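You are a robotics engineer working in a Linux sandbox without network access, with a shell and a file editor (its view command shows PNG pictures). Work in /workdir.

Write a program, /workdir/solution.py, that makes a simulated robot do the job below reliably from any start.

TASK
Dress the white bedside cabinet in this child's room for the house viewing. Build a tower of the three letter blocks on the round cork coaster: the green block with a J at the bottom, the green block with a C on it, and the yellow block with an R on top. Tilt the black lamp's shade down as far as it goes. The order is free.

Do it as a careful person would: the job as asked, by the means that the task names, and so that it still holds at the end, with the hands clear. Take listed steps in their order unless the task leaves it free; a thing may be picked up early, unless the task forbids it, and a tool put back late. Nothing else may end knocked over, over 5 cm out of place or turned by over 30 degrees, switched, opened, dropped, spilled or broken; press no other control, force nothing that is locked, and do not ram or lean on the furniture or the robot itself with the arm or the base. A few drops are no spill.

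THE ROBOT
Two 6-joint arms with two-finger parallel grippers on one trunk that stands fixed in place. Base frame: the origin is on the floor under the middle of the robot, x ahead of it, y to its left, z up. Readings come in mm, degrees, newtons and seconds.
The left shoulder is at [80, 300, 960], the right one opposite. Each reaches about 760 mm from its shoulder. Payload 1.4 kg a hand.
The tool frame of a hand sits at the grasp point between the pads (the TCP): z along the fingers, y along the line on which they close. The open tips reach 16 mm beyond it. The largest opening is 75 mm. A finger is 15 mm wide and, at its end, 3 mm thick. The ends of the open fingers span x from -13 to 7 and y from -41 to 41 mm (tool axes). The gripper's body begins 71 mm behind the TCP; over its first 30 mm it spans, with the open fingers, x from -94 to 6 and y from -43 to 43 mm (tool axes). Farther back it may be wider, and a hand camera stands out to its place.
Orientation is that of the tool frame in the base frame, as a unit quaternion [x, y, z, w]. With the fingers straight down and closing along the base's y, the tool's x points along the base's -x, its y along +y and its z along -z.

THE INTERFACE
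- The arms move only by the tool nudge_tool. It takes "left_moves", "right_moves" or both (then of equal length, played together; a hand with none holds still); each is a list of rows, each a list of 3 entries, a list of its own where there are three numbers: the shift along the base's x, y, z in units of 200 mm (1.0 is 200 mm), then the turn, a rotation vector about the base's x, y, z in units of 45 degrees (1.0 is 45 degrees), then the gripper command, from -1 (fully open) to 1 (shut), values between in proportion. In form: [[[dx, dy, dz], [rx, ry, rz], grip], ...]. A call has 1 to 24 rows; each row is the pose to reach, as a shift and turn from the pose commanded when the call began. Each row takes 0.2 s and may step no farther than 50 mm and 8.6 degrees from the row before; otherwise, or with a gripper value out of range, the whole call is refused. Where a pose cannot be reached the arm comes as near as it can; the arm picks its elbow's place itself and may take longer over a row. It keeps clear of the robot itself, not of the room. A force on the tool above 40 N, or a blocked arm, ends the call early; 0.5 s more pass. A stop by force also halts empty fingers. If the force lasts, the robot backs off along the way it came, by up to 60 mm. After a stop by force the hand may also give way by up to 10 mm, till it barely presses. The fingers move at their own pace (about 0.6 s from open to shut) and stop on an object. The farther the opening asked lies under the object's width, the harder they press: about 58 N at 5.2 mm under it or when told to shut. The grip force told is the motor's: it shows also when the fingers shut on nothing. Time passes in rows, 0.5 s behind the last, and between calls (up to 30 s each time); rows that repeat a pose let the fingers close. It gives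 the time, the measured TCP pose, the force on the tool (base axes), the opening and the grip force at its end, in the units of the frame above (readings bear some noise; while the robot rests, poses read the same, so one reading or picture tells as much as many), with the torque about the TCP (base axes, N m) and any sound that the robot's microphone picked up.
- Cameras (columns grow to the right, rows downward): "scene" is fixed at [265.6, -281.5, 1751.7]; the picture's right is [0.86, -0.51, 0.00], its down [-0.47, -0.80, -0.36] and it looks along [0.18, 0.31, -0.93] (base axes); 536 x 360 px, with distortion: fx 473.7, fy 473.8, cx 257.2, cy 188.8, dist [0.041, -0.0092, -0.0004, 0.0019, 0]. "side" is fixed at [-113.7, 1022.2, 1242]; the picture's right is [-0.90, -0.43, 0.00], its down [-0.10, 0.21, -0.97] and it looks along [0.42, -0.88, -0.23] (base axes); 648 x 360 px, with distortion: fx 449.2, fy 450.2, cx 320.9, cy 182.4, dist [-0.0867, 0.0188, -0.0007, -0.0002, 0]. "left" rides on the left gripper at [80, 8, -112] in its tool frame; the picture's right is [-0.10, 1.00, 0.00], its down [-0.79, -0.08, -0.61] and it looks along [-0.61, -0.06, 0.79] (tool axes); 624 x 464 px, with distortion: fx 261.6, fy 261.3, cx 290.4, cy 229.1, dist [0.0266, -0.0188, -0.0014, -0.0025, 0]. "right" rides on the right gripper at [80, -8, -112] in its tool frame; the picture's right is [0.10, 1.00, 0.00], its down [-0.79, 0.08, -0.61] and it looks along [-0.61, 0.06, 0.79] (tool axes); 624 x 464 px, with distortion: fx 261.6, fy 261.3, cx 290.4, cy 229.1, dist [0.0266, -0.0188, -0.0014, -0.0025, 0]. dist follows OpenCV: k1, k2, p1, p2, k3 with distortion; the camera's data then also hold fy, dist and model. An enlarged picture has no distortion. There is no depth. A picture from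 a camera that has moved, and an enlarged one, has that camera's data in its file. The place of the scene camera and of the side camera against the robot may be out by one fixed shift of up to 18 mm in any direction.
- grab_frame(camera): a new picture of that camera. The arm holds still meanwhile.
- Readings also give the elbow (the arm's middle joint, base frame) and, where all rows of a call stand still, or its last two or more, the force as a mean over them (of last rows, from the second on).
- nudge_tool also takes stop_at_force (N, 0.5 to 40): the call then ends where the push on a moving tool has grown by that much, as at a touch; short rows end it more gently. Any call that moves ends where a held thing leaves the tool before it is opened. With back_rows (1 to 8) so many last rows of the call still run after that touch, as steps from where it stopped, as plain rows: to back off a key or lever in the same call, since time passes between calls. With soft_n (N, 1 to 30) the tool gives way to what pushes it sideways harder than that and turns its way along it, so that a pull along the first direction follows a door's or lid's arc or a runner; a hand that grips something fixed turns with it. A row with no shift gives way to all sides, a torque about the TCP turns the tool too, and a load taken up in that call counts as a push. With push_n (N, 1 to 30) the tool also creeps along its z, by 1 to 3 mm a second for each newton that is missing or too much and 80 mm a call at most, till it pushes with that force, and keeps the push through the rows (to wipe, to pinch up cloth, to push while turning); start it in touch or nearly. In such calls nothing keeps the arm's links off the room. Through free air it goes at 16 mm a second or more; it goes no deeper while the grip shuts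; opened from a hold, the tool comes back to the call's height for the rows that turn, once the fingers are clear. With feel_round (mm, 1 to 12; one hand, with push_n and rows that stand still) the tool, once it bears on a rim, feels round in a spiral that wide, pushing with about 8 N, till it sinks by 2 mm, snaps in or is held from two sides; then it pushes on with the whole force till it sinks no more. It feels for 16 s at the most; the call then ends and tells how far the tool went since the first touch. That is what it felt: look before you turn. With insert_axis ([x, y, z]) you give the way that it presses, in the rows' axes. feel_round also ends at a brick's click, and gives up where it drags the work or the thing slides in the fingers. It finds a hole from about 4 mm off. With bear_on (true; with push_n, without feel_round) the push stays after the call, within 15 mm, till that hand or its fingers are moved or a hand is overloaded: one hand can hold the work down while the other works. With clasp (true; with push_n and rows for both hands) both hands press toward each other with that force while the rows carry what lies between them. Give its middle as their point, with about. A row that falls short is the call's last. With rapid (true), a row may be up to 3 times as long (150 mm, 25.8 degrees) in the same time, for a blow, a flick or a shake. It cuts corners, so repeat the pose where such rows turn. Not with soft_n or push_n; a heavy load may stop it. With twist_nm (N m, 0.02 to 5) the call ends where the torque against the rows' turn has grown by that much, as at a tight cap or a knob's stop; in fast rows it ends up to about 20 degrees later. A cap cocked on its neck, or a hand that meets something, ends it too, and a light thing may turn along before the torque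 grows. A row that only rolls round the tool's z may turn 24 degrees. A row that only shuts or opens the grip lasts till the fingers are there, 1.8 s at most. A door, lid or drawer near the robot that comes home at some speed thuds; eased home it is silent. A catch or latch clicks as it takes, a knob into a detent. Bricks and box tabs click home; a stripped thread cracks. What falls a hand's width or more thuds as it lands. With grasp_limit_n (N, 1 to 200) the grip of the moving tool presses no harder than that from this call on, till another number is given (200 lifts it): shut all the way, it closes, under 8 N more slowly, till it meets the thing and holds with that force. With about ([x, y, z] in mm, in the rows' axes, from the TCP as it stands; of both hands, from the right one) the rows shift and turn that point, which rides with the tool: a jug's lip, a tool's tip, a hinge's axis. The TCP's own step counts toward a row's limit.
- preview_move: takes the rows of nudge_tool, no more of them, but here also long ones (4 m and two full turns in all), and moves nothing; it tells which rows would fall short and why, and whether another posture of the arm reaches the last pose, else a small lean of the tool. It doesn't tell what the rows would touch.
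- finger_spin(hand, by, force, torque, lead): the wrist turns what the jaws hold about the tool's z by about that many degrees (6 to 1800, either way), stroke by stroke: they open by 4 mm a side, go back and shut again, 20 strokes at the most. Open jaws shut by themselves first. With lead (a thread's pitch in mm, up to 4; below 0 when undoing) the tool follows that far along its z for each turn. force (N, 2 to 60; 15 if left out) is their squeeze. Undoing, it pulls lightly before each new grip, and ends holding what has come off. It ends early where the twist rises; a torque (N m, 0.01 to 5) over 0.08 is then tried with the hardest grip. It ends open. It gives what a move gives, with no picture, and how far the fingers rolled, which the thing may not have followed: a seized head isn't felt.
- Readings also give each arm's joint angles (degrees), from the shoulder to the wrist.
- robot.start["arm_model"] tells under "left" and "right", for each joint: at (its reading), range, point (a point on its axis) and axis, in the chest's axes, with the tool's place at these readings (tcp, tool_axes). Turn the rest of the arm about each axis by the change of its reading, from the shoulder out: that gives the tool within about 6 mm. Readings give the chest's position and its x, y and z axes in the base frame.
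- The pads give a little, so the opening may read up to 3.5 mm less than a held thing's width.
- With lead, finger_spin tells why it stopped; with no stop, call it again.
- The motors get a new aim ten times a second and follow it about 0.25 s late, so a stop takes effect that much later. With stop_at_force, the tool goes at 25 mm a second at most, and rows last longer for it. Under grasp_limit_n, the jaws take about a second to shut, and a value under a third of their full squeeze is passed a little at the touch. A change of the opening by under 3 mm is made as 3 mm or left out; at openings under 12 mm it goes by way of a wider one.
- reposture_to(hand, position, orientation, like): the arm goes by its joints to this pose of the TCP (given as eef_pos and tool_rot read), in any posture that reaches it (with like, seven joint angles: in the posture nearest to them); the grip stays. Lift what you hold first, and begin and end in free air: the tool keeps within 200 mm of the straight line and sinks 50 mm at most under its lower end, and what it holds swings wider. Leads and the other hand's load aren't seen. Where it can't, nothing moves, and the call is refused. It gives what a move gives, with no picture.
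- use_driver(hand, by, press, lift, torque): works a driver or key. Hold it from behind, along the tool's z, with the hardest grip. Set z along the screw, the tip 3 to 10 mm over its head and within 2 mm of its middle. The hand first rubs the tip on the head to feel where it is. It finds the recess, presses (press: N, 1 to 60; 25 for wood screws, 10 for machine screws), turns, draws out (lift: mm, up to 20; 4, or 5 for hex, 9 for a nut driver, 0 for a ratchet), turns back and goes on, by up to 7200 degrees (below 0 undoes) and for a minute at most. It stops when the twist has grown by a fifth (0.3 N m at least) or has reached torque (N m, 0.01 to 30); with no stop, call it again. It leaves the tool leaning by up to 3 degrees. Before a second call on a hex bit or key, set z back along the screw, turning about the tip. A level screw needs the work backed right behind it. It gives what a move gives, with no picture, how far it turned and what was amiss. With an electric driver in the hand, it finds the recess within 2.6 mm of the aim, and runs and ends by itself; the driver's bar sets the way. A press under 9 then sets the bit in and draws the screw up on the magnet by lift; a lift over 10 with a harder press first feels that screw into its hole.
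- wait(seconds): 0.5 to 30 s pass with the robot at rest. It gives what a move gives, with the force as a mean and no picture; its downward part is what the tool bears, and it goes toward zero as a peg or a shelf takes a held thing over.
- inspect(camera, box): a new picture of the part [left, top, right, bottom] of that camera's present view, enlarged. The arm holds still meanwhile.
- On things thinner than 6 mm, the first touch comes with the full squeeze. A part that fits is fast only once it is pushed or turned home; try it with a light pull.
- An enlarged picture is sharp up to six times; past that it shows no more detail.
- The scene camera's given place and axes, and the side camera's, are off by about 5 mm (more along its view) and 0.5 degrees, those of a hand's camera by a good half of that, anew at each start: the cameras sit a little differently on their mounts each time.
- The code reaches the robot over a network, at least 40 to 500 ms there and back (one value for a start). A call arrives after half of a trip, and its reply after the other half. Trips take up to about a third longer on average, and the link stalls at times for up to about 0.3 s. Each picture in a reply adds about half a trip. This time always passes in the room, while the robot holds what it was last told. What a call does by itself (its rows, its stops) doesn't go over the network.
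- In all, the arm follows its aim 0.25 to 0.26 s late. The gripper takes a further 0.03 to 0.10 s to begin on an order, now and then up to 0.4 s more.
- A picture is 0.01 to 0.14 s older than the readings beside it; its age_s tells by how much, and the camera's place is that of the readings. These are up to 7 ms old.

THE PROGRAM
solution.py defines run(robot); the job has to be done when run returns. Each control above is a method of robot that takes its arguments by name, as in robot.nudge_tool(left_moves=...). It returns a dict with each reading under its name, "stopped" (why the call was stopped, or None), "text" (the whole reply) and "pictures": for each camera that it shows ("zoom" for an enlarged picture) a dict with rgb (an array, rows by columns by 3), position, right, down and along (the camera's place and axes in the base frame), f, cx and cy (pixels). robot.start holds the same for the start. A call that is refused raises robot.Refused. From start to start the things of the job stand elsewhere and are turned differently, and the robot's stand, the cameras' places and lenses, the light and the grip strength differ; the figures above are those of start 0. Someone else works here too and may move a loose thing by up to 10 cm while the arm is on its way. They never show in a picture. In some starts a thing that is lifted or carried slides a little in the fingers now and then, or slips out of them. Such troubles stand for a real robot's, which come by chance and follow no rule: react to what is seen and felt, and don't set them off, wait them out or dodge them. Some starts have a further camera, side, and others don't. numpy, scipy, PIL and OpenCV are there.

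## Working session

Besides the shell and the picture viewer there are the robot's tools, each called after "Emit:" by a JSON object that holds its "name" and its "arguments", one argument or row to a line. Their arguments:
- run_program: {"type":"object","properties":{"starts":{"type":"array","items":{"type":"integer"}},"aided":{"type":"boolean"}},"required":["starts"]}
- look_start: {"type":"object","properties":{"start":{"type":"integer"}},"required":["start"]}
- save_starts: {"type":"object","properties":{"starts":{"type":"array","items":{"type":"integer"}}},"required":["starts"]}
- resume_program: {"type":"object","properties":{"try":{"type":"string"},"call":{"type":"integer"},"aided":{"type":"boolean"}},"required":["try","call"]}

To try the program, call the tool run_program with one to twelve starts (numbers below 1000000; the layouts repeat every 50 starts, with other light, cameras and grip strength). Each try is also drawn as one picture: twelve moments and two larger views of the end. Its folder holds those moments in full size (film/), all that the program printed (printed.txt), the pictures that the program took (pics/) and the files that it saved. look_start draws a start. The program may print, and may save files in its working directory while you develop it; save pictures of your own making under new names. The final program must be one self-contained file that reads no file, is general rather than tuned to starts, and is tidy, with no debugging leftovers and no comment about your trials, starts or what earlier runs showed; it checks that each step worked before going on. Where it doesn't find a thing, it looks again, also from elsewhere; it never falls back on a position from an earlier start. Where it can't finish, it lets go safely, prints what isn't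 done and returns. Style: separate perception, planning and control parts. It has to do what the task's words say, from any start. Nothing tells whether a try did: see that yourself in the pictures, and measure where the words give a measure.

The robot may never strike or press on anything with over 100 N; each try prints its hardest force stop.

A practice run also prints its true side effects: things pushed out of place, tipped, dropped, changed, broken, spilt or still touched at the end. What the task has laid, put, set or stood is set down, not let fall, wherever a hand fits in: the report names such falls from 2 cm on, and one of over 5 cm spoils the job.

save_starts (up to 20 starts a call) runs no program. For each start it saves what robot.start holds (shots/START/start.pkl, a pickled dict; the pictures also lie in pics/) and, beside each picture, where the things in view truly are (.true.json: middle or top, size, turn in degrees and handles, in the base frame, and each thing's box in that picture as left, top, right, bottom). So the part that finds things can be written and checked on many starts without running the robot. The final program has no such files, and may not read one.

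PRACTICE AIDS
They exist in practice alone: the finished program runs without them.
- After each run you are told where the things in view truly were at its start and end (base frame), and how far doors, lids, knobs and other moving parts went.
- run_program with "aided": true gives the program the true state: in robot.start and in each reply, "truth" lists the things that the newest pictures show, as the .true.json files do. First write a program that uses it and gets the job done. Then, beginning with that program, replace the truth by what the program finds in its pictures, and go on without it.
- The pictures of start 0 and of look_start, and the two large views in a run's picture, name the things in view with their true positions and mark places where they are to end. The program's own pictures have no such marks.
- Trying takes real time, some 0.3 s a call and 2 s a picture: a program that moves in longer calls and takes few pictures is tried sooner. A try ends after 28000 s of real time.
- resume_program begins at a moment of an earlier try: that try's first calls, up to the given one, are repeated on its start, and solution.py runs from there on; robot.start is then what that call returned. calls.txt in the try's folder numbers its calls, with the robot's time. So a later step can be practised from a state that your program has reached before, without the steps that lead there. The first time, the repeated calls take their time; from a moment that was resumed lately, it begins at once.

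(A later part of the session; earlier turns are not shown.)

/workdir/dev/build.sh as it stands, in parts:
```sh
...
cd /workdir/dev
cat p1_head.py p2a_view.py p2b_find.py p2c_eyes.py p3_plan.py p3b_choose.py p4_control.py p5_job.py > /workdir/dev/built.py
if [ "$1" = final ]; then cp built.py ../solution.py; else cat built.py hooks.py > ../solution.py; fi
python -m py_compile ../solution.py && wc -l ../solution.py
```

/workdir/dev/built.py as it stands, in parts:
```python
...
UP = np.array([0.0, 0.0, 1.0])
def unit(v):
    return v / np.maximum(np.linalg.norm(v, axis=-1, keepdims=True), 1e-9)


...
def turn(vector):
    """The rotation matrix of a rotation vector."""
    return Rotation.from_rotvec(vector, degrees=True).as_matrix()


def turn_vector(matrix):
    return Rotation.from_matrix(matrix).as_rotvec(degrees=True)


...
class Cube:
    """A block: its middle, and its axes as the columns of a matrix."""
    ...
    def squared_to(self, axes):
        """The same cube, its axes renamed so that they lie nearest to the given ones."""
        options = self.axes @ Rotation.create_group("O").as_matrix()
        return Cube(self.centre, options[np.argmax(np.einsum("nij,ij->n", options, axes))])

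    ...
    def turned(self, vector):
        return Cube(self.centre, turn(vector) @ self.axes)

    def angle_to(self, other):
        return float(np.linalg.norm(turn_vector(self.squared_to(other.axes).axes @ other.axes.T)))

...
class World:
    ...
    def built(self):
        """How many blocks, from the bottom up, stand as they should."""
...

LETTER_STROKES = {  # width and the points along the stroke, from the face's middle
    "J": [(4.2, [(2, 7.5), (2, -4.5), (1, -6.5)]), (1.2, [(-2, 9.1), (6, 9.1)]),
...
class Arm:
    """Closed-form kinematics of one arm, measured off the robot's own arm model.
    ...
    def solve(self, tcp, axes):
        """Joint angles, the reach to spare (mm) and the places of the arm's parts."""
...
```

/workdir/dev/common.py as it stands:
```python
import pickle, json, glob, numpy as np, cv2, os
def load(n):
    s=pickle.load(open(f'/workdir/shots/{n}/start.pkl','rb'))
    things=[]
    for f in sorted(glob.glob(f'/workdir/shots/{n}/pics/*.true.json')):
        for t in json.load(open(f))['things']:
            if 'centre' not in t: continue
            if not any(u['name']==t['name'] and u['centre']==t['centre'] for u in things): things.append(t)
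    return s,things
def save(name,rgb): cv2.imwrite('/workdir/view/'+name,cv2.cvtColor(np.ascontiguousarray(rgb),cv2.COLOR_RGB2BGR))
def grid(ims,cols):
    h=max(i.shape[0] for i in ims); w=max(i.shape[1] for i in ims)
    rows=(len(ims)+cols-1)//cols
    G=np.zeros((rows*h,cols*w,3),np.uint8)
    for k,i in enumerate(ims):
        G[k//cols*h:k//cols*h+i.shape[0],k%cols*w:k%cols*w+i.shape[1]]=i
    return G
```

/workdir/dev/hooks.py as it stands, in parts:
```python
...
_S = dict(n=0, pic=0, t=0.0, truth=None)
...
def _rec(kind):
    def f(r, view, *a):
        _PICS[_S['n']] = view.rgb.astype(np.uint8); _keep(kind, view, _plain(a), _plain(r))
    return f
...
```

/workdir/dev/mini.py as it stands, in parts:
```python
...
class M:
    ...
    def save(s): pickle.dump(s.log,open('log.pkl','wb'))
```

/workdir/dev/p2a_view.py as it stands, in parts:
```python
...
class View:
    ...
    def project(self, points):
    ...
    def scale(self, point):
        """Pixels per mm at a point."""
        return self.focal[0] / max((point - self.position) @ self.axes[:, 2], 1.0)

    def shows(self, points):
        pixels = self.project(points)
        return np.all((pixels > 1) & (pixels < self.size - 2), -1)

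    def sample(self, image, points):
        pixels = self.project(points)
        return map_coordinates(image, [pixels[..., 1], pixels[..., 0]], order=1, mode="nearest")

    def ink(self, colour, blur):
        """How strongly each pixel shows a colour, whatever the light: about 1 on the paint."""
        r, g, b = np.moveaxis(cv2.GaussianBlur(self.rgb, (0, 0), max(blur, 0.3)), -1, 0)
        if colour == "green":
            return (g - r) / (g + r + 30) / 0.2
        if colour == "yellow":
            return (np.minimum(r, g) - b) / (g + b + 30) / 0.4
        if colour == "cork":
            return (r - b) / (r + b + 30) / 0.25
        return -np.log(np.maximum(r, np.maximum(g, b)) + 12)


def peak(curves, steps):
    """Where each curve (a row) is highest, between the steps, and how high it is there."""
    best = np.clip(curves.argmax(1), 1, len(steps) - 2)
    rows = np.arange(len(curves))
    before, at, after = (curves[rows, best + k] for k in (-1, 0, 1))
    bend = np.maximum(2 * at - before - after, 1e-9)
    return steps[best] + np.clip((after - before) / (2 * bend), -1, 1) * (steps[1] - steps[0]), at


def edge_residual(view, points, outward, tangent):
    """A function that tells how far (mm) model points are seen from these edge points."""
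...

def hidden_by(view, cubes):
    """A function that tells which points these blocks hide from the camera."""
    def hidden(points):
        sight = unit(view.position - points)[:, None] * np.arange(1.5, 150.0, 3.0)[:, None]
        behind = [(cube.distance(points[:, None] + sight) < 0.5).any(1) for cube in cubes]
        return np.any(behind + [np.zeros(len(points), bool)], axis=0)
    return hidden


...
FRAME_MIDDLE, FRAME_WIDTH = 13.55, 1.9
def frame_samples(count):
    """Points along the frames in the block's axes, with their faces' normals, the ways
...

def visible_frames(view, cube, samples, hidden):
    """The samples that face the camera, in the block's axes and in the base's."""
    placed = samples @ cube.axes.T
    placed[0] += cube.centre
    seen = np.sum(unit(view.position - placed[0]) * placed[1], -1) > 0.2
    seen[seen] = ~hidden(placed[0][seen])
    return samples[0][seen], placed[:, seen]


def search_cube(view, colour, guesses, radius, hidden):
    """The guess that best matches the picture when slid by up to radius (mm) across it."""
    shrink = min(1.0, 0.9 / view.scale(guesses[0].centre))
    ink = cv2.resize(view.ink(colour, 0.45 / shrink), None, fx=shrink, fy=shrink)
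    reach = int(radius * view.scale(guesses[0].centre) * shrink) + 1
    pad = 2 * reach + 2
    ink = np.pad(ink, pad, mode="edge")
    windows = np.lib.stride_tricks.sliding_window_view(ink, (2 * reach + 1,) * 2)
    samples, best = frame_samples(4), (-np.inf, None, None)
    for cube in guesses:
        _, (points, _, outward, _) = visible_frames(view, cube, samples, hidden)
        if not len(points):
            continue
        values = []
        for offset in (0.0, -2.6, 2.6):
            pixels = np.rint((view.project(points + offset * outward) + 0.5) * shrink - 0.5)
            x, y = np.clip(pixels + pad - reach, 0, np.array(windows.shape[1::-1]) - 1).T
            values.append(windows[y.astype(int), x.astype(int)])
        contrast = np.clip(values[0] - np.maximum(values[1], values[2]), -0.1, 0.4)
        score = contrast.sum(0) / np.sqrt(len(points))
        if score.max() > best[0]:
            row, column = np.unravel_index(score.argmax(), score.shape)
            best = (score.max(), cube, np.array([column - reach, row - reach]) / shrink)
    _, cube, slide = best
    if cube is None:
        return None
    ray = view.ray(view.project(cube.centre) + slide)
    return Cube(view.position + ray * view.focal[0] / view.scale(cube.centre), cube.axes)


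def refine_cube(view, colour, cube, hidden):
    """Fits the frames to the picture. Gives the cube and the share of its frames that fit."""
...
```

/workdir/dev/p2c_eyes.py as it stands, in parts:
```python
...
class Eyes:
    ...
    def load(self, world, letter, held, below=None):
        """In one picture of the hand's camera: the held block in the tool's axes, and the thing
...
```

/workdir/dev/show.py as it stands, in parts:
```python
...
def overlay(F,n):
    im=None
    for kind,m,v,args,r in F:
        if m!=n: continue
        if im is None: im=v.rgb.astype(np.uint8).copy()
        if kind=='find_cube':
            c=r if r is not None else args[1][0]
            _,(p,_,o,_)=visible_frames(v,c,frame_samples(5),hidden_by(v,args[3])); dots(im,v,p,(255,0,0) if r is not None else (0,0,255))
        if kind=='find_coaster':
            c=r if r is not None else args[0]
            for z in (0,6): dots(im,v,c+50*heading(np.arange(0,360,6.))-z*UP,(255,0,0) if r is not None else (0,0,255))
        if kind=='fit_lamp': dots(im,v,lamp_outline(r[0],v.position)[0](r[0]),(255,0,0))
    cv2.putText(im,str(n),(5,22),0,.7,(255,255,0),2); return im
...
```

```bash
cd /workdir/dev; cp -r /workdir/dev /workdir/dev_v1 2>/dev/null; python - <<'E'
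s=open('p2a_view.py').read()
a=s.index('    def ink(self'); b=s.index('def peak(')
s=s[:a]+'''    def ink(self, colour, blur):
        """How strongly each pixel shows a colour, whatever the light: about 1 on the paint.
        Bare wood and a block's pale ground show neither green nor yellow."""
        r, g, b = np.moveaxis(cv2.GaussianBlur(self.rgb, (0, 0), max(blur, 0.3)), -1, 0)
        if colour == "green":
            return np.maximum((g - r) / (g + r + 30) / 0.2, -0.18)
        if colour == "yellow":
            return np.maximum((np.minimum(r, 1.7 * g - 0.7 * r) - b) / (g + b + 30) / 0.4, 0.1)
        if colour == "cork":
            return (r - b) / (r + b + 30) / 0.25
        return -np.log(np.maximum(r, np.maximum(g, b)) + 12)


'''+s[b:]
s=s.replace('''def hidden_by(view, cubes):''','''def robust_fit(misses, scale, pull, count):
    """The numbers (so many) that make the misses small, where those far over the scale count
    for little, against a pull towards what is expected. Gives them and the misses left."""
    def residual(x):
        miss = misses(x) / scale
        return np.append(scale * np.sign(miss) * np.sqrt(np.log1p(miss ** 2)), pull(x))

    x = least_squares(residual, np.zeros(count), method="lm", max_nfev=12 * (count + 1)).x
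    return x, misses(x)


def hidden_by(view, cubes):''')
a=s.index('def visible_frames'); b=s.index('LETTER_STROKES')
s=s[:a]+'''def visible_frames(view, cube, samples, hidden):
    """The samples that face the camera: their points in the block's axes, how squarely they
    are seen, and the samples in the base's axes."""
    placed = samples @ cube.axes.T
    placed[0] += cube.centre
    facing = np.sum(unit(view.position - placed[0]) * placed[1], -1)
    seen = facing > 0.15
    seen[seen] = ~hidden(placed[0][seen])
    return samples[0][seen], facing[seen], placed[:, seen]


def search_cube(view, colour, guesses, radius, hidden):
    """Slides each guess by up to radius (mm) across the picture, to where its frames match.
    Gives the few best that differ from each other."""
    shrink = min(1.0, 0.9 / view.scale(guesses[0].centre))
    ink = cv2.resize(np.sqrt(view.ink(colour, 0.45 / shrink) + 0.2), None, fx=shrink, fy=shrink)
    reach = int(radius * view.scale(guesses[0].centre) * shrink) + 1
    pad = 2 * reach + 2
    windows = np.lib.stride_tricks.sliding_window_view(np.pad(ink, pad, "edge"), (2 * reach + 1,) * 2)
    samples, matches = frame_samples(4), []
    for cube in guesses:
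        _, facing, (points, _, outward, _) = visible_frames(view, cube, samples, hidden)
        if not len(points):
            continue
        values = []
        for offset in (0.0, -2.6, 2.6):
            pixels = np.rint((view.project(points + offset * outward) + 0.5) * shrink - 0.5)
            x, y = np.clip(pixels + pad - reach, 0, np.array(windows.shape[1::-1]) - 1).T
            values.append(windows[y.astype(int), x.astype(int)])
        contrast = np.clip(values[0] - np.maximum(values[1], values[2]), 0, 0.25)
        score = np.tensordot(facing, contrast, 1).astype(np.float32) / np.sqrt(facing.sum())
        rows, columns = np.nonzero(score == cv2.dilate(score, np.ones((7, 7), np.uint8)))
        for k in np.argsort(-score[rows, columns])[:2]:
            ray = view.ray(view.project(cube.centre) + (np.array([columns[k], rows[k]]) - reach) / shrink)
            slid = Cube(view.position + ray * view.focal[0] / view.scale(cube.centre), cube.axes)
            matches.append((score[rows[k], columns[k]], slid))
    best = []
    for _, cube in sorted(matches, key=lambda match: -match[0])[:40]:
        if not any(np.linalg.norm(np.cross(cube.centre - other.centre, view.axes[:, 2])) < 3
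                   and cube.angle_to(other) < 9 for other in best):
            best.append(cube)
    return best[:5]


def refine_cube(view, ink, cube, sway, hidden):
    """Fits the frames to the picture, for a cube whose tilt is known to about sway (degrees).
    Gives the cube and the share of its frames that fit."""
    pixel = 1 / view.scale(cube.centre)
    samples, guessed, share = frame_samples(9), cube.axes, 0.0
    for span in (3.2, 2.6, 2.0, 1.4, 1.0):
        local, facing, (points, _, outward, tangent) = visible_frames(view, cube, samples, hidden)
        steps = np.linspace(-span, span, 31)

        def ink_at(offset):
            return view.sample(ink, points[:, None] + (steps + offset)[:, None] * outward[:, None])

        half, rim = FRAME_WIDTH / 2, max(0.45, 0.8 * pixel)
        rise = np.maximum(ink_at(rim - half) - ink_at(-rim - half), 0)
        fall = np.maximum(ink_at(half - rim) - ink_at(half + rim), 0)
        offset, contrast = peak(np.sqrt(rise * fall), steps)
        good = (contrast > 0.1) & view.shows(points)
        if good.sum() < 14:
            return cube, 0.0
        miss = edge_residual(view, (points + offset[:, None] * outward)[good], outward[good], tangent[good])
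        tilted = turn_vector(cube.axes @ guessed.T)[:2]
        x, left = robust_fit(lambda x: miss(cube.centre + x[:3] + local[good] @ (turn(x[3:]) @ cube.axes).T),
                             0.15 * span, lambda x: 0.3 / sway * (tilted + x[3:5]), 6)
        cube = Cube(cube.centre + x[:3], turn(x[3:]) @ cube.axes)
        fits = np.minimum(contrast[good] / 0.2, 1) / (1 + (left / max(0.3, 0.6 * pixel)) ** 4)
        share = fits @ facing[good] / max(facing.sum(), 20.0)
    return cube, share


def find_cube(view, colour, guesses, radius, sway, others):
    """The block of a colour within about radius (mm) of the guesses, among other blocks, or None.
    It is expected to lean as the first guess does, to about sway (degrees)."""
    hidden, first = hidden_by(view, others), guesses[0]
    sight = first.centre - view.position
    count = int(0.8 * radius / np.linalg.norm(sight) / 0.06)
    guesses = [Cube(cube.centre + 0.06 * k * sight, cube.axes)
               for k in sorted(range(-count, count + 1), key=abs) for cube in guesses]
    ink = view.ink(colour, max(0.2 * view.scale(first.centre), 0.6))
    best, found = 0.5, None
    for match in search_cube(view, colour, guesses, radius, hidden):
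        cube, share = refine_cube(view, ink, match, sway, hidden)
        share -= 0.004 * Cube(cube.centre, first.axes.T @ cube.axes).tilt_from(first.axes[2])
        if share > best:
            best, found = share, cube
    return found


'''+s[b:]
s=s.replace("share -= 0.004 * Cube(cube.centre, first.axes.T @ cube.axes).tilt_from(first.axes[2])","share -= 0.004 * np.linalg.norm(turn_vector(cube.squared_to(first.axes).axes @ first.axes.T)[:2])")
open('p2a_view.py','w').write(s)
s=open('show.py').read()
s=s.replace("_,(p,_,o,_)=visible_frames(v,c,frame_samples(5),hidden_by(v,args[3]))","_,_,(p,_,o,_)=visible_frames(v,c,frame_samples(5),hidden_by(v,args[-1]))")
open('show.py','w').write(s)
E
cat p1_head.py p2a_view.py p2b_find.py p2c_eyes.py p3_plan.py p3b_choose.py p4_control.py p5_job.py > built.py
cat > s2.py <<'E'
# refit all recorded find_cube calls with the new finder
from show import *
import time
from multiprocessing import Pool
_ref=refine_cube; LAST=[]
def refine_cube(*a):
    r=_ref(*a); LAST.append(r); return r
import show; show.refine_cube=refine_cube
def job(x):
    run,(kind,n,v,args,r)=x; LAST.clear(); t=time.process_time()
    col,g,rad=args[:3]; others=args[-1]
    if len(g)==30: g=[g[7]]+[g[k] for k in (1,3,5,9,11,13)]
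    scene=v.position[2]>1500
    c=find_cube(v,col,g,rad,1.0 if scene else 5.0,others)
    sh=[s for q,s in LAST if q is c]
    return run,n,col,scene,r,c,(sh[0] if sh else max([s for _,s in LAST]+[0])),time.process_time()-t
if __name__=='__main__':
    X=[(run,f) for run in sys.argv[1:] for f in fits(run) if f[0]=='find_cube']
    R=Pool().map(job,X,4); ims=[]
    for (run,f),(_,n,col,scene,r,c,sh,t) in zip(X,R):
        d=(r is None)!=(c is None) or (c is not None and (np.linalg.norm(c.centre-r.centre)>(8 if scene else 3) or c.angle_to(r)>5))
        if d:
            print(run,n,col,'scene' if scene else 'hand',r and (r.centre.round(),round(r.lean)),c and (c.centre.round(),round(c.lean)),round(sh,2))
            ims.append(cv2.resize(overlay([(f[0],n,f[2],f[3],c)],n),(390,290)))
    for col in ('green','yellow'):
        for sc in (0,1): print(col,sc,'found',np.percentile([x[6] for x in R if x[2]==col and x[3]==sc and x[5] is not None]or[0],[0,2,10,50]).round(2),'not',np.percentile([x[6] for x in R if x[2]==col and x[3]==sc and x[5] is None]or[0],[50,90,100]).round(2))
    print('time',np.mean([x[-1] for x in R]),max(x[-1] for x in R),len(R))
    if ims: save('z.png',grid(ims[:25],5))
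E
nproc; export OMP_NUM_THREADS=1 OPENBLAS_NUM_THREADS=1; time python s2.py 010_start1 010_start15 010_start4
```

```text
2Traceback (most recent call last):
  File "<stdin>", line 29, in <module>
ValueError: substring not found
multiprocessing.pool.RemoteTraceback: 
"""
Traceback (most recent call last):
  File "/workdir/dev/s2.py", line 14, in job
    c=find_cube(v,col,g,rad,1.0 if scene else 5.0,others)
TypeError: find_cube() takes 5 positional arguments but 6 were given
"""

The above exception was the direct cause of the following exception:

Traceback (most recent call last):
  File "/workdir/dev/s2.py", line 19, in <module>
    R=Pool().map(job,X,4); ims=[]
TypeError: find_cube() takes 5 positional arguments but 6 were given

real	0m2.501s
user	0m0.869s
sys	0m1.939s
```

```bash
cd /workdir/dev; head -3 p2b_find.py; python - <<'E'
s=open('p2a_view.py').read()
a=s.index('    def ink(self'); b=s.index('def peak(')
s=s[:a]+'''    def ink(self, colour, blur):
        """How strongly each pixel shows a colour, whatever the light: about 1 on the paint.
        Bare wood and a block's pale ground show neither green nor yellow."""
        r, g, b = np.moveaxis(cv2.GaussianBlur(self.rgb, (0, 0), max(blur, 0.3)), -1, 0)
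        if colour == "green":
            return np.maximum((g - r) / (g + r + 30) / 0.2, -0.18)
        if colour == "yellow":
            return np.maximum((np.minimum(r, 1.7 * g - 0.7 * r) - b) / (g + b + 30) / 0.4, 0.1)
        if colour == "cork":
            return (r - b) / (r + b + 30) / 0.25
        return -np.log(np.maximum(r, np.maximum(g, b)) + 12)


'''+s[b:]
s=s.replace('''def hidden_by(view, cubes):''','''def robust_fit(misses, scale, pull, count):
    """The numbers (so many) that make the misses small, where those far over the scale count
    for little, against a pull towards what is expected. Gives them and the misses left."""
    def residual(x):
        miss = misses(x) / scale
        return np.append(scale * np.sign(miss) * np.sqrt(np.log1p(miss ** 2)), pull(x))

    x = least_squares(residual, np.zeros(count), method="lm", max_nfev=12 * (count + 1)).x
    return x, misses(x)


def hidden_by(view, cubes):''')
a=s.index('def visible_frames')
s=s[:a]+'''def visible_frames(view, cube, samples, hidden):
    """The samples that face the camera: their points in the block's axes, how squarely they
    are seen, and the samples in the base's axes."""
    placed = samples @ cube.axes.T
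    placed[0] += cube.centre
    facing = np.sum(unit(view.position - placed[0]) * placed[1], -1)
    seen = facing > 0.15
    seen[seen] = ~hidden(placed[0][seen])
    return samples[0][seen], facing[seen], placed[:, seen]


def search_cube(view, colour, guesses, radius, hidden):
    """Slides each guess by up to radius (mm) across the picture, to where its frames match.
    Gives the few best that differ from each other."""
    shrink = min(1.0, 0.9 / view.scale(guesses[0].centre))
    ink = cv2.resize(np.sqrt(view.ink(colour, 0.45 / shrink) + 0.2), None, fx=shrink, fy=shrink)
    reach = int(radius * view.scale(guesses[0].centre) * shrink) + 1
    pad = 2 * reach + 2
    windows = np.lib.stride_tricks.sliding_window_view(np.pad(ink, pad, "edge"), (2 * reach + 1,) * 2)
    samples, matches = frame_samples(4), []
    for cube in guesses:
        _, facing, (points, _, outward, _) = visible_frames(view, cube, samples, hidden)
        if not len(points):
            continue
        values = []
        for offset in (0.0, -2.6, 2.6):
            pixels = np.rint((view.project(points + offset * outward) + 0.5) * shrink - 0.5)
            x, y = np.clip(pixels + pad - reach, 0, np.array(windows.shape[1::-1]) - 1).T
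            values.append(windows[y.astype(int), x.astype(int)])
        contrast = np.clip(values[0] - np.maximum(values[1], values[2]), 0, 0.25)
        score = np.tensordot(facing / np.sqrt(facing.sum()), contrast, 1).astype(np.float32)
        rows, columns = np.nonzero(score == cv2.dilate(score, np.ones((7, 7), np.uint8)))
        for k in np.argsort(-score[rows, columns])[:2]:
            ray = view.ray(view.project(cube.centre) + (np.array([columns[k], rows[k]]) - reach) / shrink)
            slid = Cube(view.position + ray * view.focal[0] / view.scale(cube.centre), cube.axes)
            matches.append((score[rows[k], columns[k]], slid))
    best = []
    for _, cube in sorted(matches, key=lambda match: -match[0])[:40]:
        if not any(np.linalg.norm(np.cross(cube.centre - other.centre, view.axes[:, 2])) < 3
                   and cube.angle_to(other) < 9 for other in best):
            best.append(cube)
    return best[:5]


def refine_cube(view, ink, cube, sway, hidden):
    """Fits the frames to the picture, for a cube whose tilt is known to about sway (degrees).
    Gives the cube and the share of its frames that fit."""
    pixel = 1 / view.scale(cube.centre)
    samples, guessed, share = frame_samples(9), cube.axes, 0.0
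    for span in (3.2, 2.6, 2.0, 1.4, 1.0):
        local, facing, (points, _, outward, tangent) = visible_frames(view, cube, samples, hidden)
        steps = np.linspace(-span, span, 31)

        def ink_at(offset):
            return view.sample(ink, points[:, None] + (steps + offset)[:, None] * outward[:, None])

        half, rim = FRAME_WIDTH / 2, max(0.45, 0.8 * pixel)
        rise = np.maximum(ink_at(rim - half) - ink_at(-rim - half), 0)
        fall = np.maximum(ink_at(half - rim) - ink_at(half + rim), 0)
        offset, contrast = peak(np.sqrt(rise * fall), steps)
        good = (contrast > 0.1) & view.shows(points)
        if good.sum() < 14:
            return cube, 0.0
        miss = edge_residual(view, (points + offset[:, None] * outward)[good], outward[good], tangent[good])
        tilted = turn_vector(cube.axes @ guessed.T)[:2]
        x, left = robust_fit(lambda x: miss(cube.centre + x[:3] + local[good] @ (turn(x[3:]) @ cube.axes).T),
                             0.15 * span, lambda x: 0.3 / sway * (tilted + x[3:5]), 6)
        cube = Cube(cube.centre + x[:3], turn(x[3:]) @ cube.axes)
        fits = np.minimum(contrast[good] / 0.2, 1) / (1 + (left / max(0.3, 0.6 * pixel)) ** 4)
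        share = fits @ facing[good] / max(facing.sum(), 20.0)
    return cube, share


def find_cube(view, colour, guesses, radius, sway, others):
    """The block of a colour within about radius (mm) of the guesses, among other blocks, or None.
    It is expected to lean as the first guess does, to about sway (degrees)."""
    hidden, first = hidden_by(view, others), guesses[0]
    sight = first.centre - view.position
    count = int(0.8 * radius / np.linalg.norm(sight) / 0.06)
    guesses = [Cube(cube.centre + 0.06 * k * sight, cube.axes)
               for k in sorted(range(-count, count + 1), key=abs) for cube in guesses]
    ink = view.ink(colour, max(0.2 * view.scale(first.centre), 0.6))
    best, found = 0.5, None
    for match in search_cube(view, colour, guesses, radius, hidden):
        cube, share = refine_cube(view, ink, match, sway, hidden)
        share -= 0.004 * np.linalg.norm(turn_vector(cube.squared_to(first.axes).axes @ first.axes.T)[:2])
        if share > best:
            best, found = share, cube
    return found


'''
open('p2a_view.py','w').write(s)
s=open('show.py').read()
s=s.replace("_,(p,_,o,_)=visible_frames(v,c,frame_samples(5),hidden_by(v,args[3]))","_,_,(p,_,o,_)=visible_frames(v,c,frame_samples(5),hidden_by(v,args[-1]))")
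open('show.py','w').write(s)
E
cat > cat.sh <<'E'
cd /workdir/dev; cat p1_head.py p2a_view.py p2b_find.py p2c_eyes.py p3_plan.py p3b_choose.py p4_control.py p5_job.py > built.py
E
sh cat.sh;  export OMP_NUM_THREADS=1 OPENBLAS_NUM_THREADS=1; time python s2.py 010_start1 010_start15 010_start4
```

```text
LETTER_STROKES = {  # width and the points along the stroke, from the face's middle
    "J": [(4.2, [(2, 7.5), (2, -4.5), (1, -6.5)]), (1.2, [(-2, 9.1), (6, 9.1)]),
          (1.5, [(1.5, -7), (-0.5, -8.8), (-3, -9.1), (-5.3, -8.4), (-5.4, -5.6)])],
010_start1 5 green scene (array([407., 118., 765.]), 1) (array([407., 120., 754.]), 0) 1.0
010_start1 6 green scene (array([627., 154., 762.]), 1) (array([629., 155., 753.]), 0) 0.9
010_start1 7 yellow scene (array([397., -80., 771.]), 2) None 0.0
010_start1 10 green scene (array([407., 118., 764.]), 1) (array([407., 120., 753.]), 0) 1.0
010_start1 103 yellow hand None (array([398., -77., 789.]), 1) 0.82
010_start1 116 green scene (array([583.,  32., 805.]), 1) None 0.0
010_start1 121 green hand (array([582.,  31., 771.]), 0) (array([584.,  28., 770.]), 0) 0.97
010_start1 143 yellow hand (array([583.,  38., 855.]), 44) (array([583.,  34., 868.]), 1) 0.81
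010_start1 160 yellow scene (array([406., -76., 769.]), 1) (array([414., -71., 771.]), 0) 0.99
010_start1 161 green scene (array([583.,  32., 804.]), 1) None 0.0
010_start1 166 green scene (array([583.,  32., 805.]), 1) (array([585.,  33., 792.]), 0) 0.89
010_start1 168 green hand (array([581.,  33., 774.]), 0) (array([583.,  31., 773.]), 0) 1.0
010_start1 169 green hand (array([581.,  33., 774.]), 0) (array([583.,  31., 773.]), 0) 1.0
010_start1 235 yellow scene (array([573.,  24., 862.]), 13) (array([580.,  33., 847.]), 0) 0.87
010_start1 239 yellow hand (array([575.,  41., 832.]), 28) (array([574.,  41., 840.]), 1) 0.89
010_start1 240 yellow scene (array([573.,  23., 866.]), 15) (array([582.,  31., 853.]), 12) 0.73
010_start1 243 green hand (array([577.,  22., 784.]), 1) (array([579.,  19., 782.]), 1) 1.0
010_start1 244 green hand (array([577.,  22., 784.]), 1) (array([579.,  20., 783.]), 1) 1.0
010_start1 244 yellow hand (array([542.,  63., 835.]), 10) (array([575.,  26., 852.]), 2) 0.89
010_start1 247 yellow hand None (array([576.,  27., 842.]), 11) 0.99
010_start1 255 yellow scene (array([580.,  33., 848.]), 2) None 0.0
010_start1 257 yellow hand (array([575.,  24., 852.]), 1) None 0.44
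010_start1 258 yellow scene (array([572.,  22., 869.]), 15) (array([580.,  33., 847.]), 0) 0.87
010_start1 260 green hand (array([568.,  28., 786.]), 1) (array([572.,  32., 784.]), 1) 0.74
010_start1 262 green hand (array([565.,  26., 753.]), 1) (array([571.,  34., 750.]), 0) 1.0
010_start1 298 green scene (array([590.,  26., 806.]), 0) None 0.0
010_start1 395 green hand (array([582.,  31., 774.]), 1) (array([584.,  28., 772.]), 1) 1.0
010_start1 396 green hand (array([582.,  30., 773.]), 1) (array([584.,  28., 772.]), 1) 1.0
010_start15 5 green scene (array([430., 234., 750.]), 0) (array([431., 236., 740.]), 0) 0.89
010_start15 6 green scene (array([656., 212., 750.]), 0) None 0.0
010_start15 9 green scene (array([430., 233., 752.]), 0) (array([431., 236., 740.]), 0) 0.89
010_start4 7 yellow scene (array([ 470., -145.,  755.]), 1) None 0.0
010_start4 20 green scene (array([513., 177., 749.]), 1) None 0.0
010_start4 130 yellow hand (array([ 466., -145.,  762.]), 41) (array([ 468., -146.,  773.]), 1) 0.85
010_start4 134 yellow hand (array([522.,  55., 859.]), 41) (array([530.,  50., 852.]), 7) 0.8
010_start4 136 yellow hand (array([525.,  54., 835.]), 40) (array([527.,  52., 846.]), 1) 0.86
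010_start4 141 yellow hand (array([522.,  54., 857.]), 40) (array([530.,  50., 851.]), 6) 0.76
010_start4 141 green hand (array([529.,  55., 788.]), 1) (array([530.,  52., 788.]), 1) 0.73
010_start4 189 green hand (array([527.,  53., 755.]), 0) (array([529.,  51., 754.]), 0) 0.82
010_start4 216 green hand (array([527.,  53., 755.]), 0) (array([529.,  51., 754.]), 0) 0.82
010_start4 237 green hand (array([528.,  51., 788.]), 0) (array([530.,  49., 787.]), 0) 0.87
010_start4 238 green hand (array([527.,  52., 755.]), 0) (array([529.,  50., 753.]), 0) 0.84
010_start4 239 green hand (array([527.,  53., 755.]), 0) (array([529.,  50., 753.]), 0) 0.83
010_start4 239 green hand (array([528.,  52., 789.]), 0) (array([530.,  49., 787.]), 0) 0.86
010_start4 260 green hand (array([527.,  52., 789.]), 0) (array([529.,  50., 787.]), 0) 0.86
010_start4 262 green hand (array([528.,  51., 788.]), 0) (array([530.,  49., 787.]), 0) 0.85
010_start4 285 green hand (array([527.,  53., 755.]), 0) (array([529.,  51., 754.]), 0) 0.82
010_start4 285 green hand (array([527.,  53., 789.]), 1) (array([529.,  50., 787.]), 0) 0.85
green 0 found [0.67 0.77 0.84 0.97] not [0. 0. 0.]
green 1 found [0.82 0.82 0.82 0.89] not [0.   0.   0.38]
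yellow 0 found [0.73 0.74 0.77 0.88] not [0.44 0.44 0.44]
yellow 1 found [0.73 0.8  0.87 0.9 ] not [0. 0. 0.]
time 0.12106375777914116 0.3567920759999996 326
real	0m22.096s
user	0m40.685s
sys	0m1.616s
```

```bash
cd /workdir/dev; sed -i 's#return np.maximum((g - r) / (g + r + 30) / 0.2, -0.18)#return (g - r) / (g + r + 30) / 0.2#; s#np.sqrt(view.ink(colour, 0.45 / shrink) + 0.2)#np.sqrt(np.maximum(view.ink(colour, 0.45 / shrink) + 0.2, 0))#' p2a_view.py; sh cat.sh; cat > s3.py <<'E'
from show import *
import show
F=[f for f in fits('010_start1') if f[1] in (116,7) and f[0]=='find_cube']
_r=robust_fit
def rf(m,s,p,c):
    x,l=_r(m,s,p,c); print('   ',s,x.round(2),len(l),np.abs(l).mean().round(2)); return x,l
show.robust_fit=rf
for kind,n,v,args,r in F:
    print(n,args[0],r and r.centre)
    hid=hidden_by(v,args[3])
    for c in search_cube(v,args[0],args[1],args[2],hid)[:2]:
        print(c.centre,c.yaw); print(refine_cube(v,v.ink(args[0],.6),c,1.0,hid)[1])
E
python s3.py
```

```text
7 green None
[412.42519495 -69.08231012 741.99495688] 6.000000000000001
0.0
[ 406.96789279 -107.54939895  772.32387212] -6.0
0.0
7 yellow [396.68896688 -80.43544016 771.01472941]
[380.28379865 -80.47133742 772.5839725 ] 29.999999999999996
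0.0
[405.58885077 -58.42402449 742.39392151] -36.00000000000001
0.0
116 green [582.60087248  31.7853646  805.28580665]
[585.69314325  41.62610243 808.36293345] 40.709166542311046
0.0
[589.40132624  30.82463665 807.69816772] 40.709166542311046
0.0
```

```bash
cd /workdir/dev; python - <<'E'
s=open('s2.py').read()
s=s.replace("X=[(run,f) for run in sys.argv[1:] for f in fits(run) if f[0]=='find_cube']","X=[(run,f) for run in sys.argv[1:] for F in [fits(run)] for L in [{g[1] for g in F if g[0]=='fit_lamp'}] for f in F if f[0]=='find_cube' and f[1] not in L]")
open('s2.py','w').write(s)
s=open('hooks.py').read()
s=s.replace("_PICS[_S['n']] = view.rgb.astype(np.uint8); _keep","_PICS.setdefault(_S['n'], view.rgb.astype(np.uint8)); _keep")
open('hooks.py','w').write(s)
E
export OMP_NUM_THREADS=1 OPENBLAS_NUM_THREADS=1; time python s2.py 010_start1 010_start15 010_start4
```

```text
010_start1 103 yellow hand None (array([398., -77., 789.]), 1) 0.82
010_start1 143 yellow hand (array([583.,  38., 855.]), 44) (array([583.,  34., 868.]), 1) 0.81
010_start1 160 yellow scene (array([406., -76., 769.]), 1) (array([414., -71., 771.]), 0) 0.99
010_start1 235 yellow scene (array([573.,  24., 862.]), 13) (array([580.,  33., 847.]), 0) 0.87
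010_start1 239 yellow hand (array([575.,  41., 832.]), 28) (array([574.,  41., 840.]), 1) 0.89
010_start1 240 yellow scene (array([573.,  23., 866.]), 15) (array([582.,  31., 853.]), 12) 0.73
010_start1 244 yellow hand (array([542.,  63., 835.]), 10) (array([575.,  26., 852.]), 2) 0.89
010_start1 247 yellow hand None (array([576.,  27., 842.]), 11) 0.99
010_start1 257 yellow hand (array([575.,  24., 852.]), 1) None 0.44
010_start1 258 yellow scene (array([572.,  22., 869.]), 15) (array([580.,  33., 847.]), 0) 0.87
010_start4 130 yellow hand (array([ 466., -145.,  762.]), 41) (array([ 468., -146.,  773.]), 1) 0.85
010_start4 134 yellow hand (array([522.,  55., 859.]), 41) (array([530.,  50., 852.]), 7) 0.8
010_start4 136 yellow hand (array([525.,  54., 835.]), 40) (array([527.,  52., 846.]), 1) 0.86
010_start4 141 yellow hand (array([522.,  54., 857.]), 40) (array([530.,  50., 851.]), 6) 0.76
green 0 found [0.67 0.79 0.86 0.99] not [0. 0. 0.]
green 1 found [0.83 0.83 0.83 0.91] not [0.27 0.38 0.45]
yellow 0 found [0.73 0.74 0.77 0.88] not [0.44 0.44 0.44]
yellow 1 found [0.73 0.8  0.87 0.9 ] not [0. 0. 0.]
time 0.13621432682084691 0.3960213469999996 307
real	0m23.232s
user	0m42.846s
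sys	0m1.649s
```

```bash
cd /workdir/dev; cat > s4.py <<'E'
# stress test: perturbed guesses; other colour
from show import *
from multiprocessing import Pool
_ref=refine_cube; LAST=[]
def refine_cube(*a):
    r=_ref(*a); LAST.append(r); return r
import show; show.refine_cube=refine_cube
def job(x):
    run,(kind,n,v,args,r)=x; rng=np.random.default_rng(n)
    col,g,rad=args[:3]; others=args[-1]; scene=v.position[2]>1500
    ref=find_cube(v,col,[r],8,1.0 if scene else 5.0,others)
    if ref is None: return None
    dist=np.linalg.norm(ref.centre-v.position); R=25 if scene else (70 if dist>250 else 14)
    e=unit(rng.normal(size=3))*R*0.8*rng.random()**.3; rot=unit(rng.normal(size=3))*(8 if not scene else 1)
    if scene: rot[2]=rng.uniform(-4,4)
    mv=lambda c: Cube(ref.centre+e+turn(rot)@(c.centre-ref.centre),turn(rot)@c.axes)
    g=mv(ref); c=find_cube(v,col,[g.turned(UP*a) for a in (0,-5,5)],R,1.0 if scene else 6.0,[mv(o) for o in others] if R<30 else [])
    ok=c is not None and np.linalg.norm(c.centre-ref.centre)<(8 if scene else 3) and c.angle_to(ref)<4
    LAST.clear(); oc='green' if col=='yellow' else 'yellow'
    o=find_cube(v,oc,[ref],14,5.0,[]); 
    return run,n,col,scene,ok,c,ref,o is not None and np.linalg.norm(o.centre-ref.centre)<25,max([s for q,s in LAST if np.linalg.norm(q.centre-ref.centre)<25]+[0])
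if __name__=='__main__':
    X=[(run,f) for run in sys.argv[1:] for F in [fits(run)] for L in [{g[1] for g in F if g[0]=='fit_lamp'}] for f in F if f[0]=='find_cube' and f[1] not in L and f[4] is not None and f[4].lean<4]
    X=X[::max(1,len(X)//300)]
    R=Pool().map(job,X,4); ims=[]
    for (run,f),x in zip(X,R):
        if x and (not x[4] or x[7]):
            print(x[:5],x[5] and ((x[5].centre-x[6].centre).round(),round(x[5].angle_to(x[6]))),x[7:]); ims.append(cv2.resize(overlay([(f[0],f[1],f[2],f[3][:3]+[[]],x[5])],f[1]),(390,290)))
    R=[x for x in R if x]; print(len(R),np.mean([x[4] for x in R]),np.percentile([x[8] for x in R],[50,90,99,100]))
    if ims: save('z.png',grid(ims[:25],5))
E
export OMP_NUM_THREADS=1 OPENBLAS_NUM_THREADS=1; time python s4.py 010_start1 010_start15 010_start4 010_start23
```

```text
('010_start1', 121, 'green', np.False_, np.False_) (array([ 1., -1., 34.]), 0) (False, 0)
('010_start1', 122, 'green', np.False_, np.False_) (array([ 1., -1., 34.]), 1) (False, 0)
('010_start1', 168, 'green', np.False_, np.False_) (array([ 1., -1., 34.]), 0) (False, 0)
('010_start1', 169, 'green', np.False_, np.False_) (array([ 2., -1., 33.]), 1) (False, 0)
('010_start1', 242, 'green', np.False_, np.False_) (array([ -1.,   1., -33.]), 1) (False, 0)
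('010_start1', 244, 'green', np.False_, False) (array([1., 1., 0.]), 5) (False, np.float64(0.31741932626416886))
('010_start1', 244, 'green', np.False_, np.False_) (array([ -1.,   0., -34.]), 1) (False, np.float64(0.21117579027648312))
('010_start1', 262, 'green', np.False_, np.False_) (array([ 3.,  1., 32.]), 2) (np.False_, 0)
('010_start1', 303, 'green', np.False_, np.False_) (array([ 8., -6., 34.]), 20) (False, np.float64(0.34421376888527455))
('010_start1', 304, 'green', np.False_, np.False_) (array([ 9., -6., 34.]), 21) (False, np.float64(0.33966613766640574))
('010_start1', 371, 'yellow', np.False_, False) (array([-0., -0., -1.]), 4) (False, 0.0)
('010_start1', 395, 'green', np.False_, np.False_) (array([ 1., -1., 33.]), 1) (False, 0.0)
('010_start1', 396, 'green', np.False_, np.False_) (array([ 1., -1., 34.]), 1) (False, 0)
('010_start15', 57, 'green', np.False_, True) (array([-0., -0., -0.]), 1) (np.True_, np.float64(0.5254226042801481))
('010_start15', 61, 'green', np.False_, True) (array([ 0., -0., -0.]), 0) (np.True_, np.float64(0.6057473618507454))
('010_start15', 64, 'green', np.False_, True) (array([ 0., -0., -1.]), 2) (np.True_, np.float64(0.6060654068376304))
('010_start15', 95, 'green', np.False_, np.False_) (array([-3.,  0., -3.]), 11) (False, np.float64(0.26278859989705156))
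('010_start15', 144, 'green', np.False_, np.False_) (array([ 0., -1., 33.]), 0) (False, np.float64(0.28498472111550016))
('010_start4', 134, 'green', np.False_, False) (array([-0., -1.,  2.]), 6) (False, np.float64(0.42669204073870354))
('010_start4', 141, 'green', np.False_, False) (array([-0., -2.,  1.]), 8) (False, 0.0)
('010_start4', 163, 'green', np.False_, False) (array([-2., -1.,  1.]), 7) (False, np.float64(0.24855019863993122))
('010_start4', 188, 'green', np.False_, np.False_) (array([ 1., -1., 34.]), 0) (False, np.float64(0.2765740263995756))
('010_start4', 189, 'green', np.False_, np.False_) (array([ 1., -0., 34.]), 1) (False, np.float64(0.2890472847005054))
('010_start4', 215, 'green', np.False_, np.False_) (array([ 1., -1., 34.]), 0) (False, np.float64(0.23633751670039493))
('010_start4', 216, 'green', np.False_, np.False_) (array([ 1., -1., 33.]), 0) (False, np.float64(0.3261178034085111))
('010_start4', 238, 'green', np.False_, np.False_) (array([ 1., -0., 34.]), 0) (False, np.float64(0.2730265454064121))
('010_start4', 239, 'green', np.False_, np.False_) (array([ 1., -1., 34.]), 0) (False, np.float64(0.31339438575657397))
('010_start4', 261, 'green', np.False_, np.False_) (array([ 1., -1., 34.]), 0) (False, np.float64(0.31377269473856556))
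('010_start4', 262, 'green', np.False_, np.False_) (array([ 2., -2., -2.]), 1) (False, np.float64(0.24177680800119847))
('010_start4', 262, 'green', np.False_, np.False_) (array([  1.,  -2., -36.]), 2) (False, 0)
('010_start4', 284, 'green', np.False_, np.False_) (array([ 3., -4., -3.]), 2) (False, np.float64(0.22859697032801995))
('010_start4', 285, 'green', np.False_, np.False_) (array([ 0., -0., 34.]), 1) (False, np.float64(0.29167795771173466))
333 0.9129129129129129 [0.         0.31519234 0.48099742 0.60606541]
real	0m53.410s
user	1m40.407s
sys	0m2.643s
```

```bash
cd /workdir/dev; python - <<'E'
import pickle,numpy as np
np.set_printoptions(precision=1,suppress=True,linewidth=200)
for run in ('010_start15','009_start0','010_start1','010_start4'):
    M,_=pickle.load(open(f'../runs/{run}/moves.pkl','rb')); print(run); prev=None; k=0
    for kw,r in M:
        p=np.array(r['left_eef_pos']); rows=kw['left_moves']
        if prev is not None and rows[-1][2]>0.9 and r['left_opening']<3 and p[2]>900 and not np.any(np.abs(rows[-1][1])>0.02):
            w=np.array(rows[-1][0])*200
            if np.linalg.norm(w)>1 and w[2]<0: print('  ',w,p-prev,round((p-prev)@w/(w@w),2),r['left_contact_force']); k+=1
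        prev=p
        if k>13: break
E
```

```text
010_start15
   [ 2.8  5.1 -6.9] [ 2.8  5.3 -4.2] 0.78 [-4.1, 1.4, -1.8]
   [ -4.3  39.  -81.6] [  2.9  37.  -77.9] 0.95 [6.1, -2.0, 2.4]
   [ 0.2 -1.1 -6.7] [ 0.3 -0.2 -6.4] 0.93 [1.8, 0.3, 3.8]
   [ 0.2 -1.3 -6.7] [ 0.  -1.1 -8.7] 1.28 [4.6, 0.0, 3.4]
   [ 0.3 -1.8 -6.6] [ 0.5 -0.6 -0.7] 0.12 [-2.4, 3.2, 3.9]
   [ 0.3 -1.8 -6.6] [ 0.8 -0.2 -0.6] 0.1 [-4.6, 4.8, 4.1]Traceback (most recent call last):
  File "<stdin>", line 4, in <module>
FileNotFoundError: [Errno 2] No such file or directory: '../runs/009_start0/moves.pkl'
```

```bash
cd /workdir/dev; cat > f1.py <<'E'
from show import *
import matplotlib; matplotlib.use('Agg'); import matplotlib.pyplot as plt
fig,ax=plt.subplots(3,6,figsize=(20,10))
for row,run in enumerate(('010_start15','010_start1','010_start4')):
    M,st=pickle.load(open(f'../runs/{run}/moves.pkl','rb')); arm=Arm(st,'left')
    p=np.array(st['left_eef_pos']); R=Rotation.from_quat(st['left_tool_rot']).as_matrix(); q0=arm.solve(p,R)[0]; L=[];D=[]
    for kw,r in M:
        rows=kw['left_moves']; s,t,_=rows[-1]
        p=p+np.array(s)*200; R=turn(np.array(t)*45)@R
        qc=arm.solve(p,R)[0]; q=arm.solve(np.array(r['left_eef_pos']),Rotation.from_quat(r['left_tool_rot']).as_matrix())[0]
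        L.append(qc-q); D.append(q-q0); q0=q
    L=np.array(L);D=np.array(D)
    for j in range(6): ax[row,j].scatter(np.arcsinh(D[:,j]/0.3),L[:,j],c=np.arange(len(L)),s=10); ax[row,j].grid()
plt.tight_layout(); plt.savefig('../view/z.png',dpi=80)
E
python f1.py
```

```text
Traceback (most recent call last):
  File "/workdir/dev/f1.py", line 2, in <module>
    import matplotlib; matplotlib.use('Agg'); import matplotlib.pyplot as plt
    ^^^^^^^^^^^^^^^^^
ModuleNotFoundError: No module named 'matplotlib'
```

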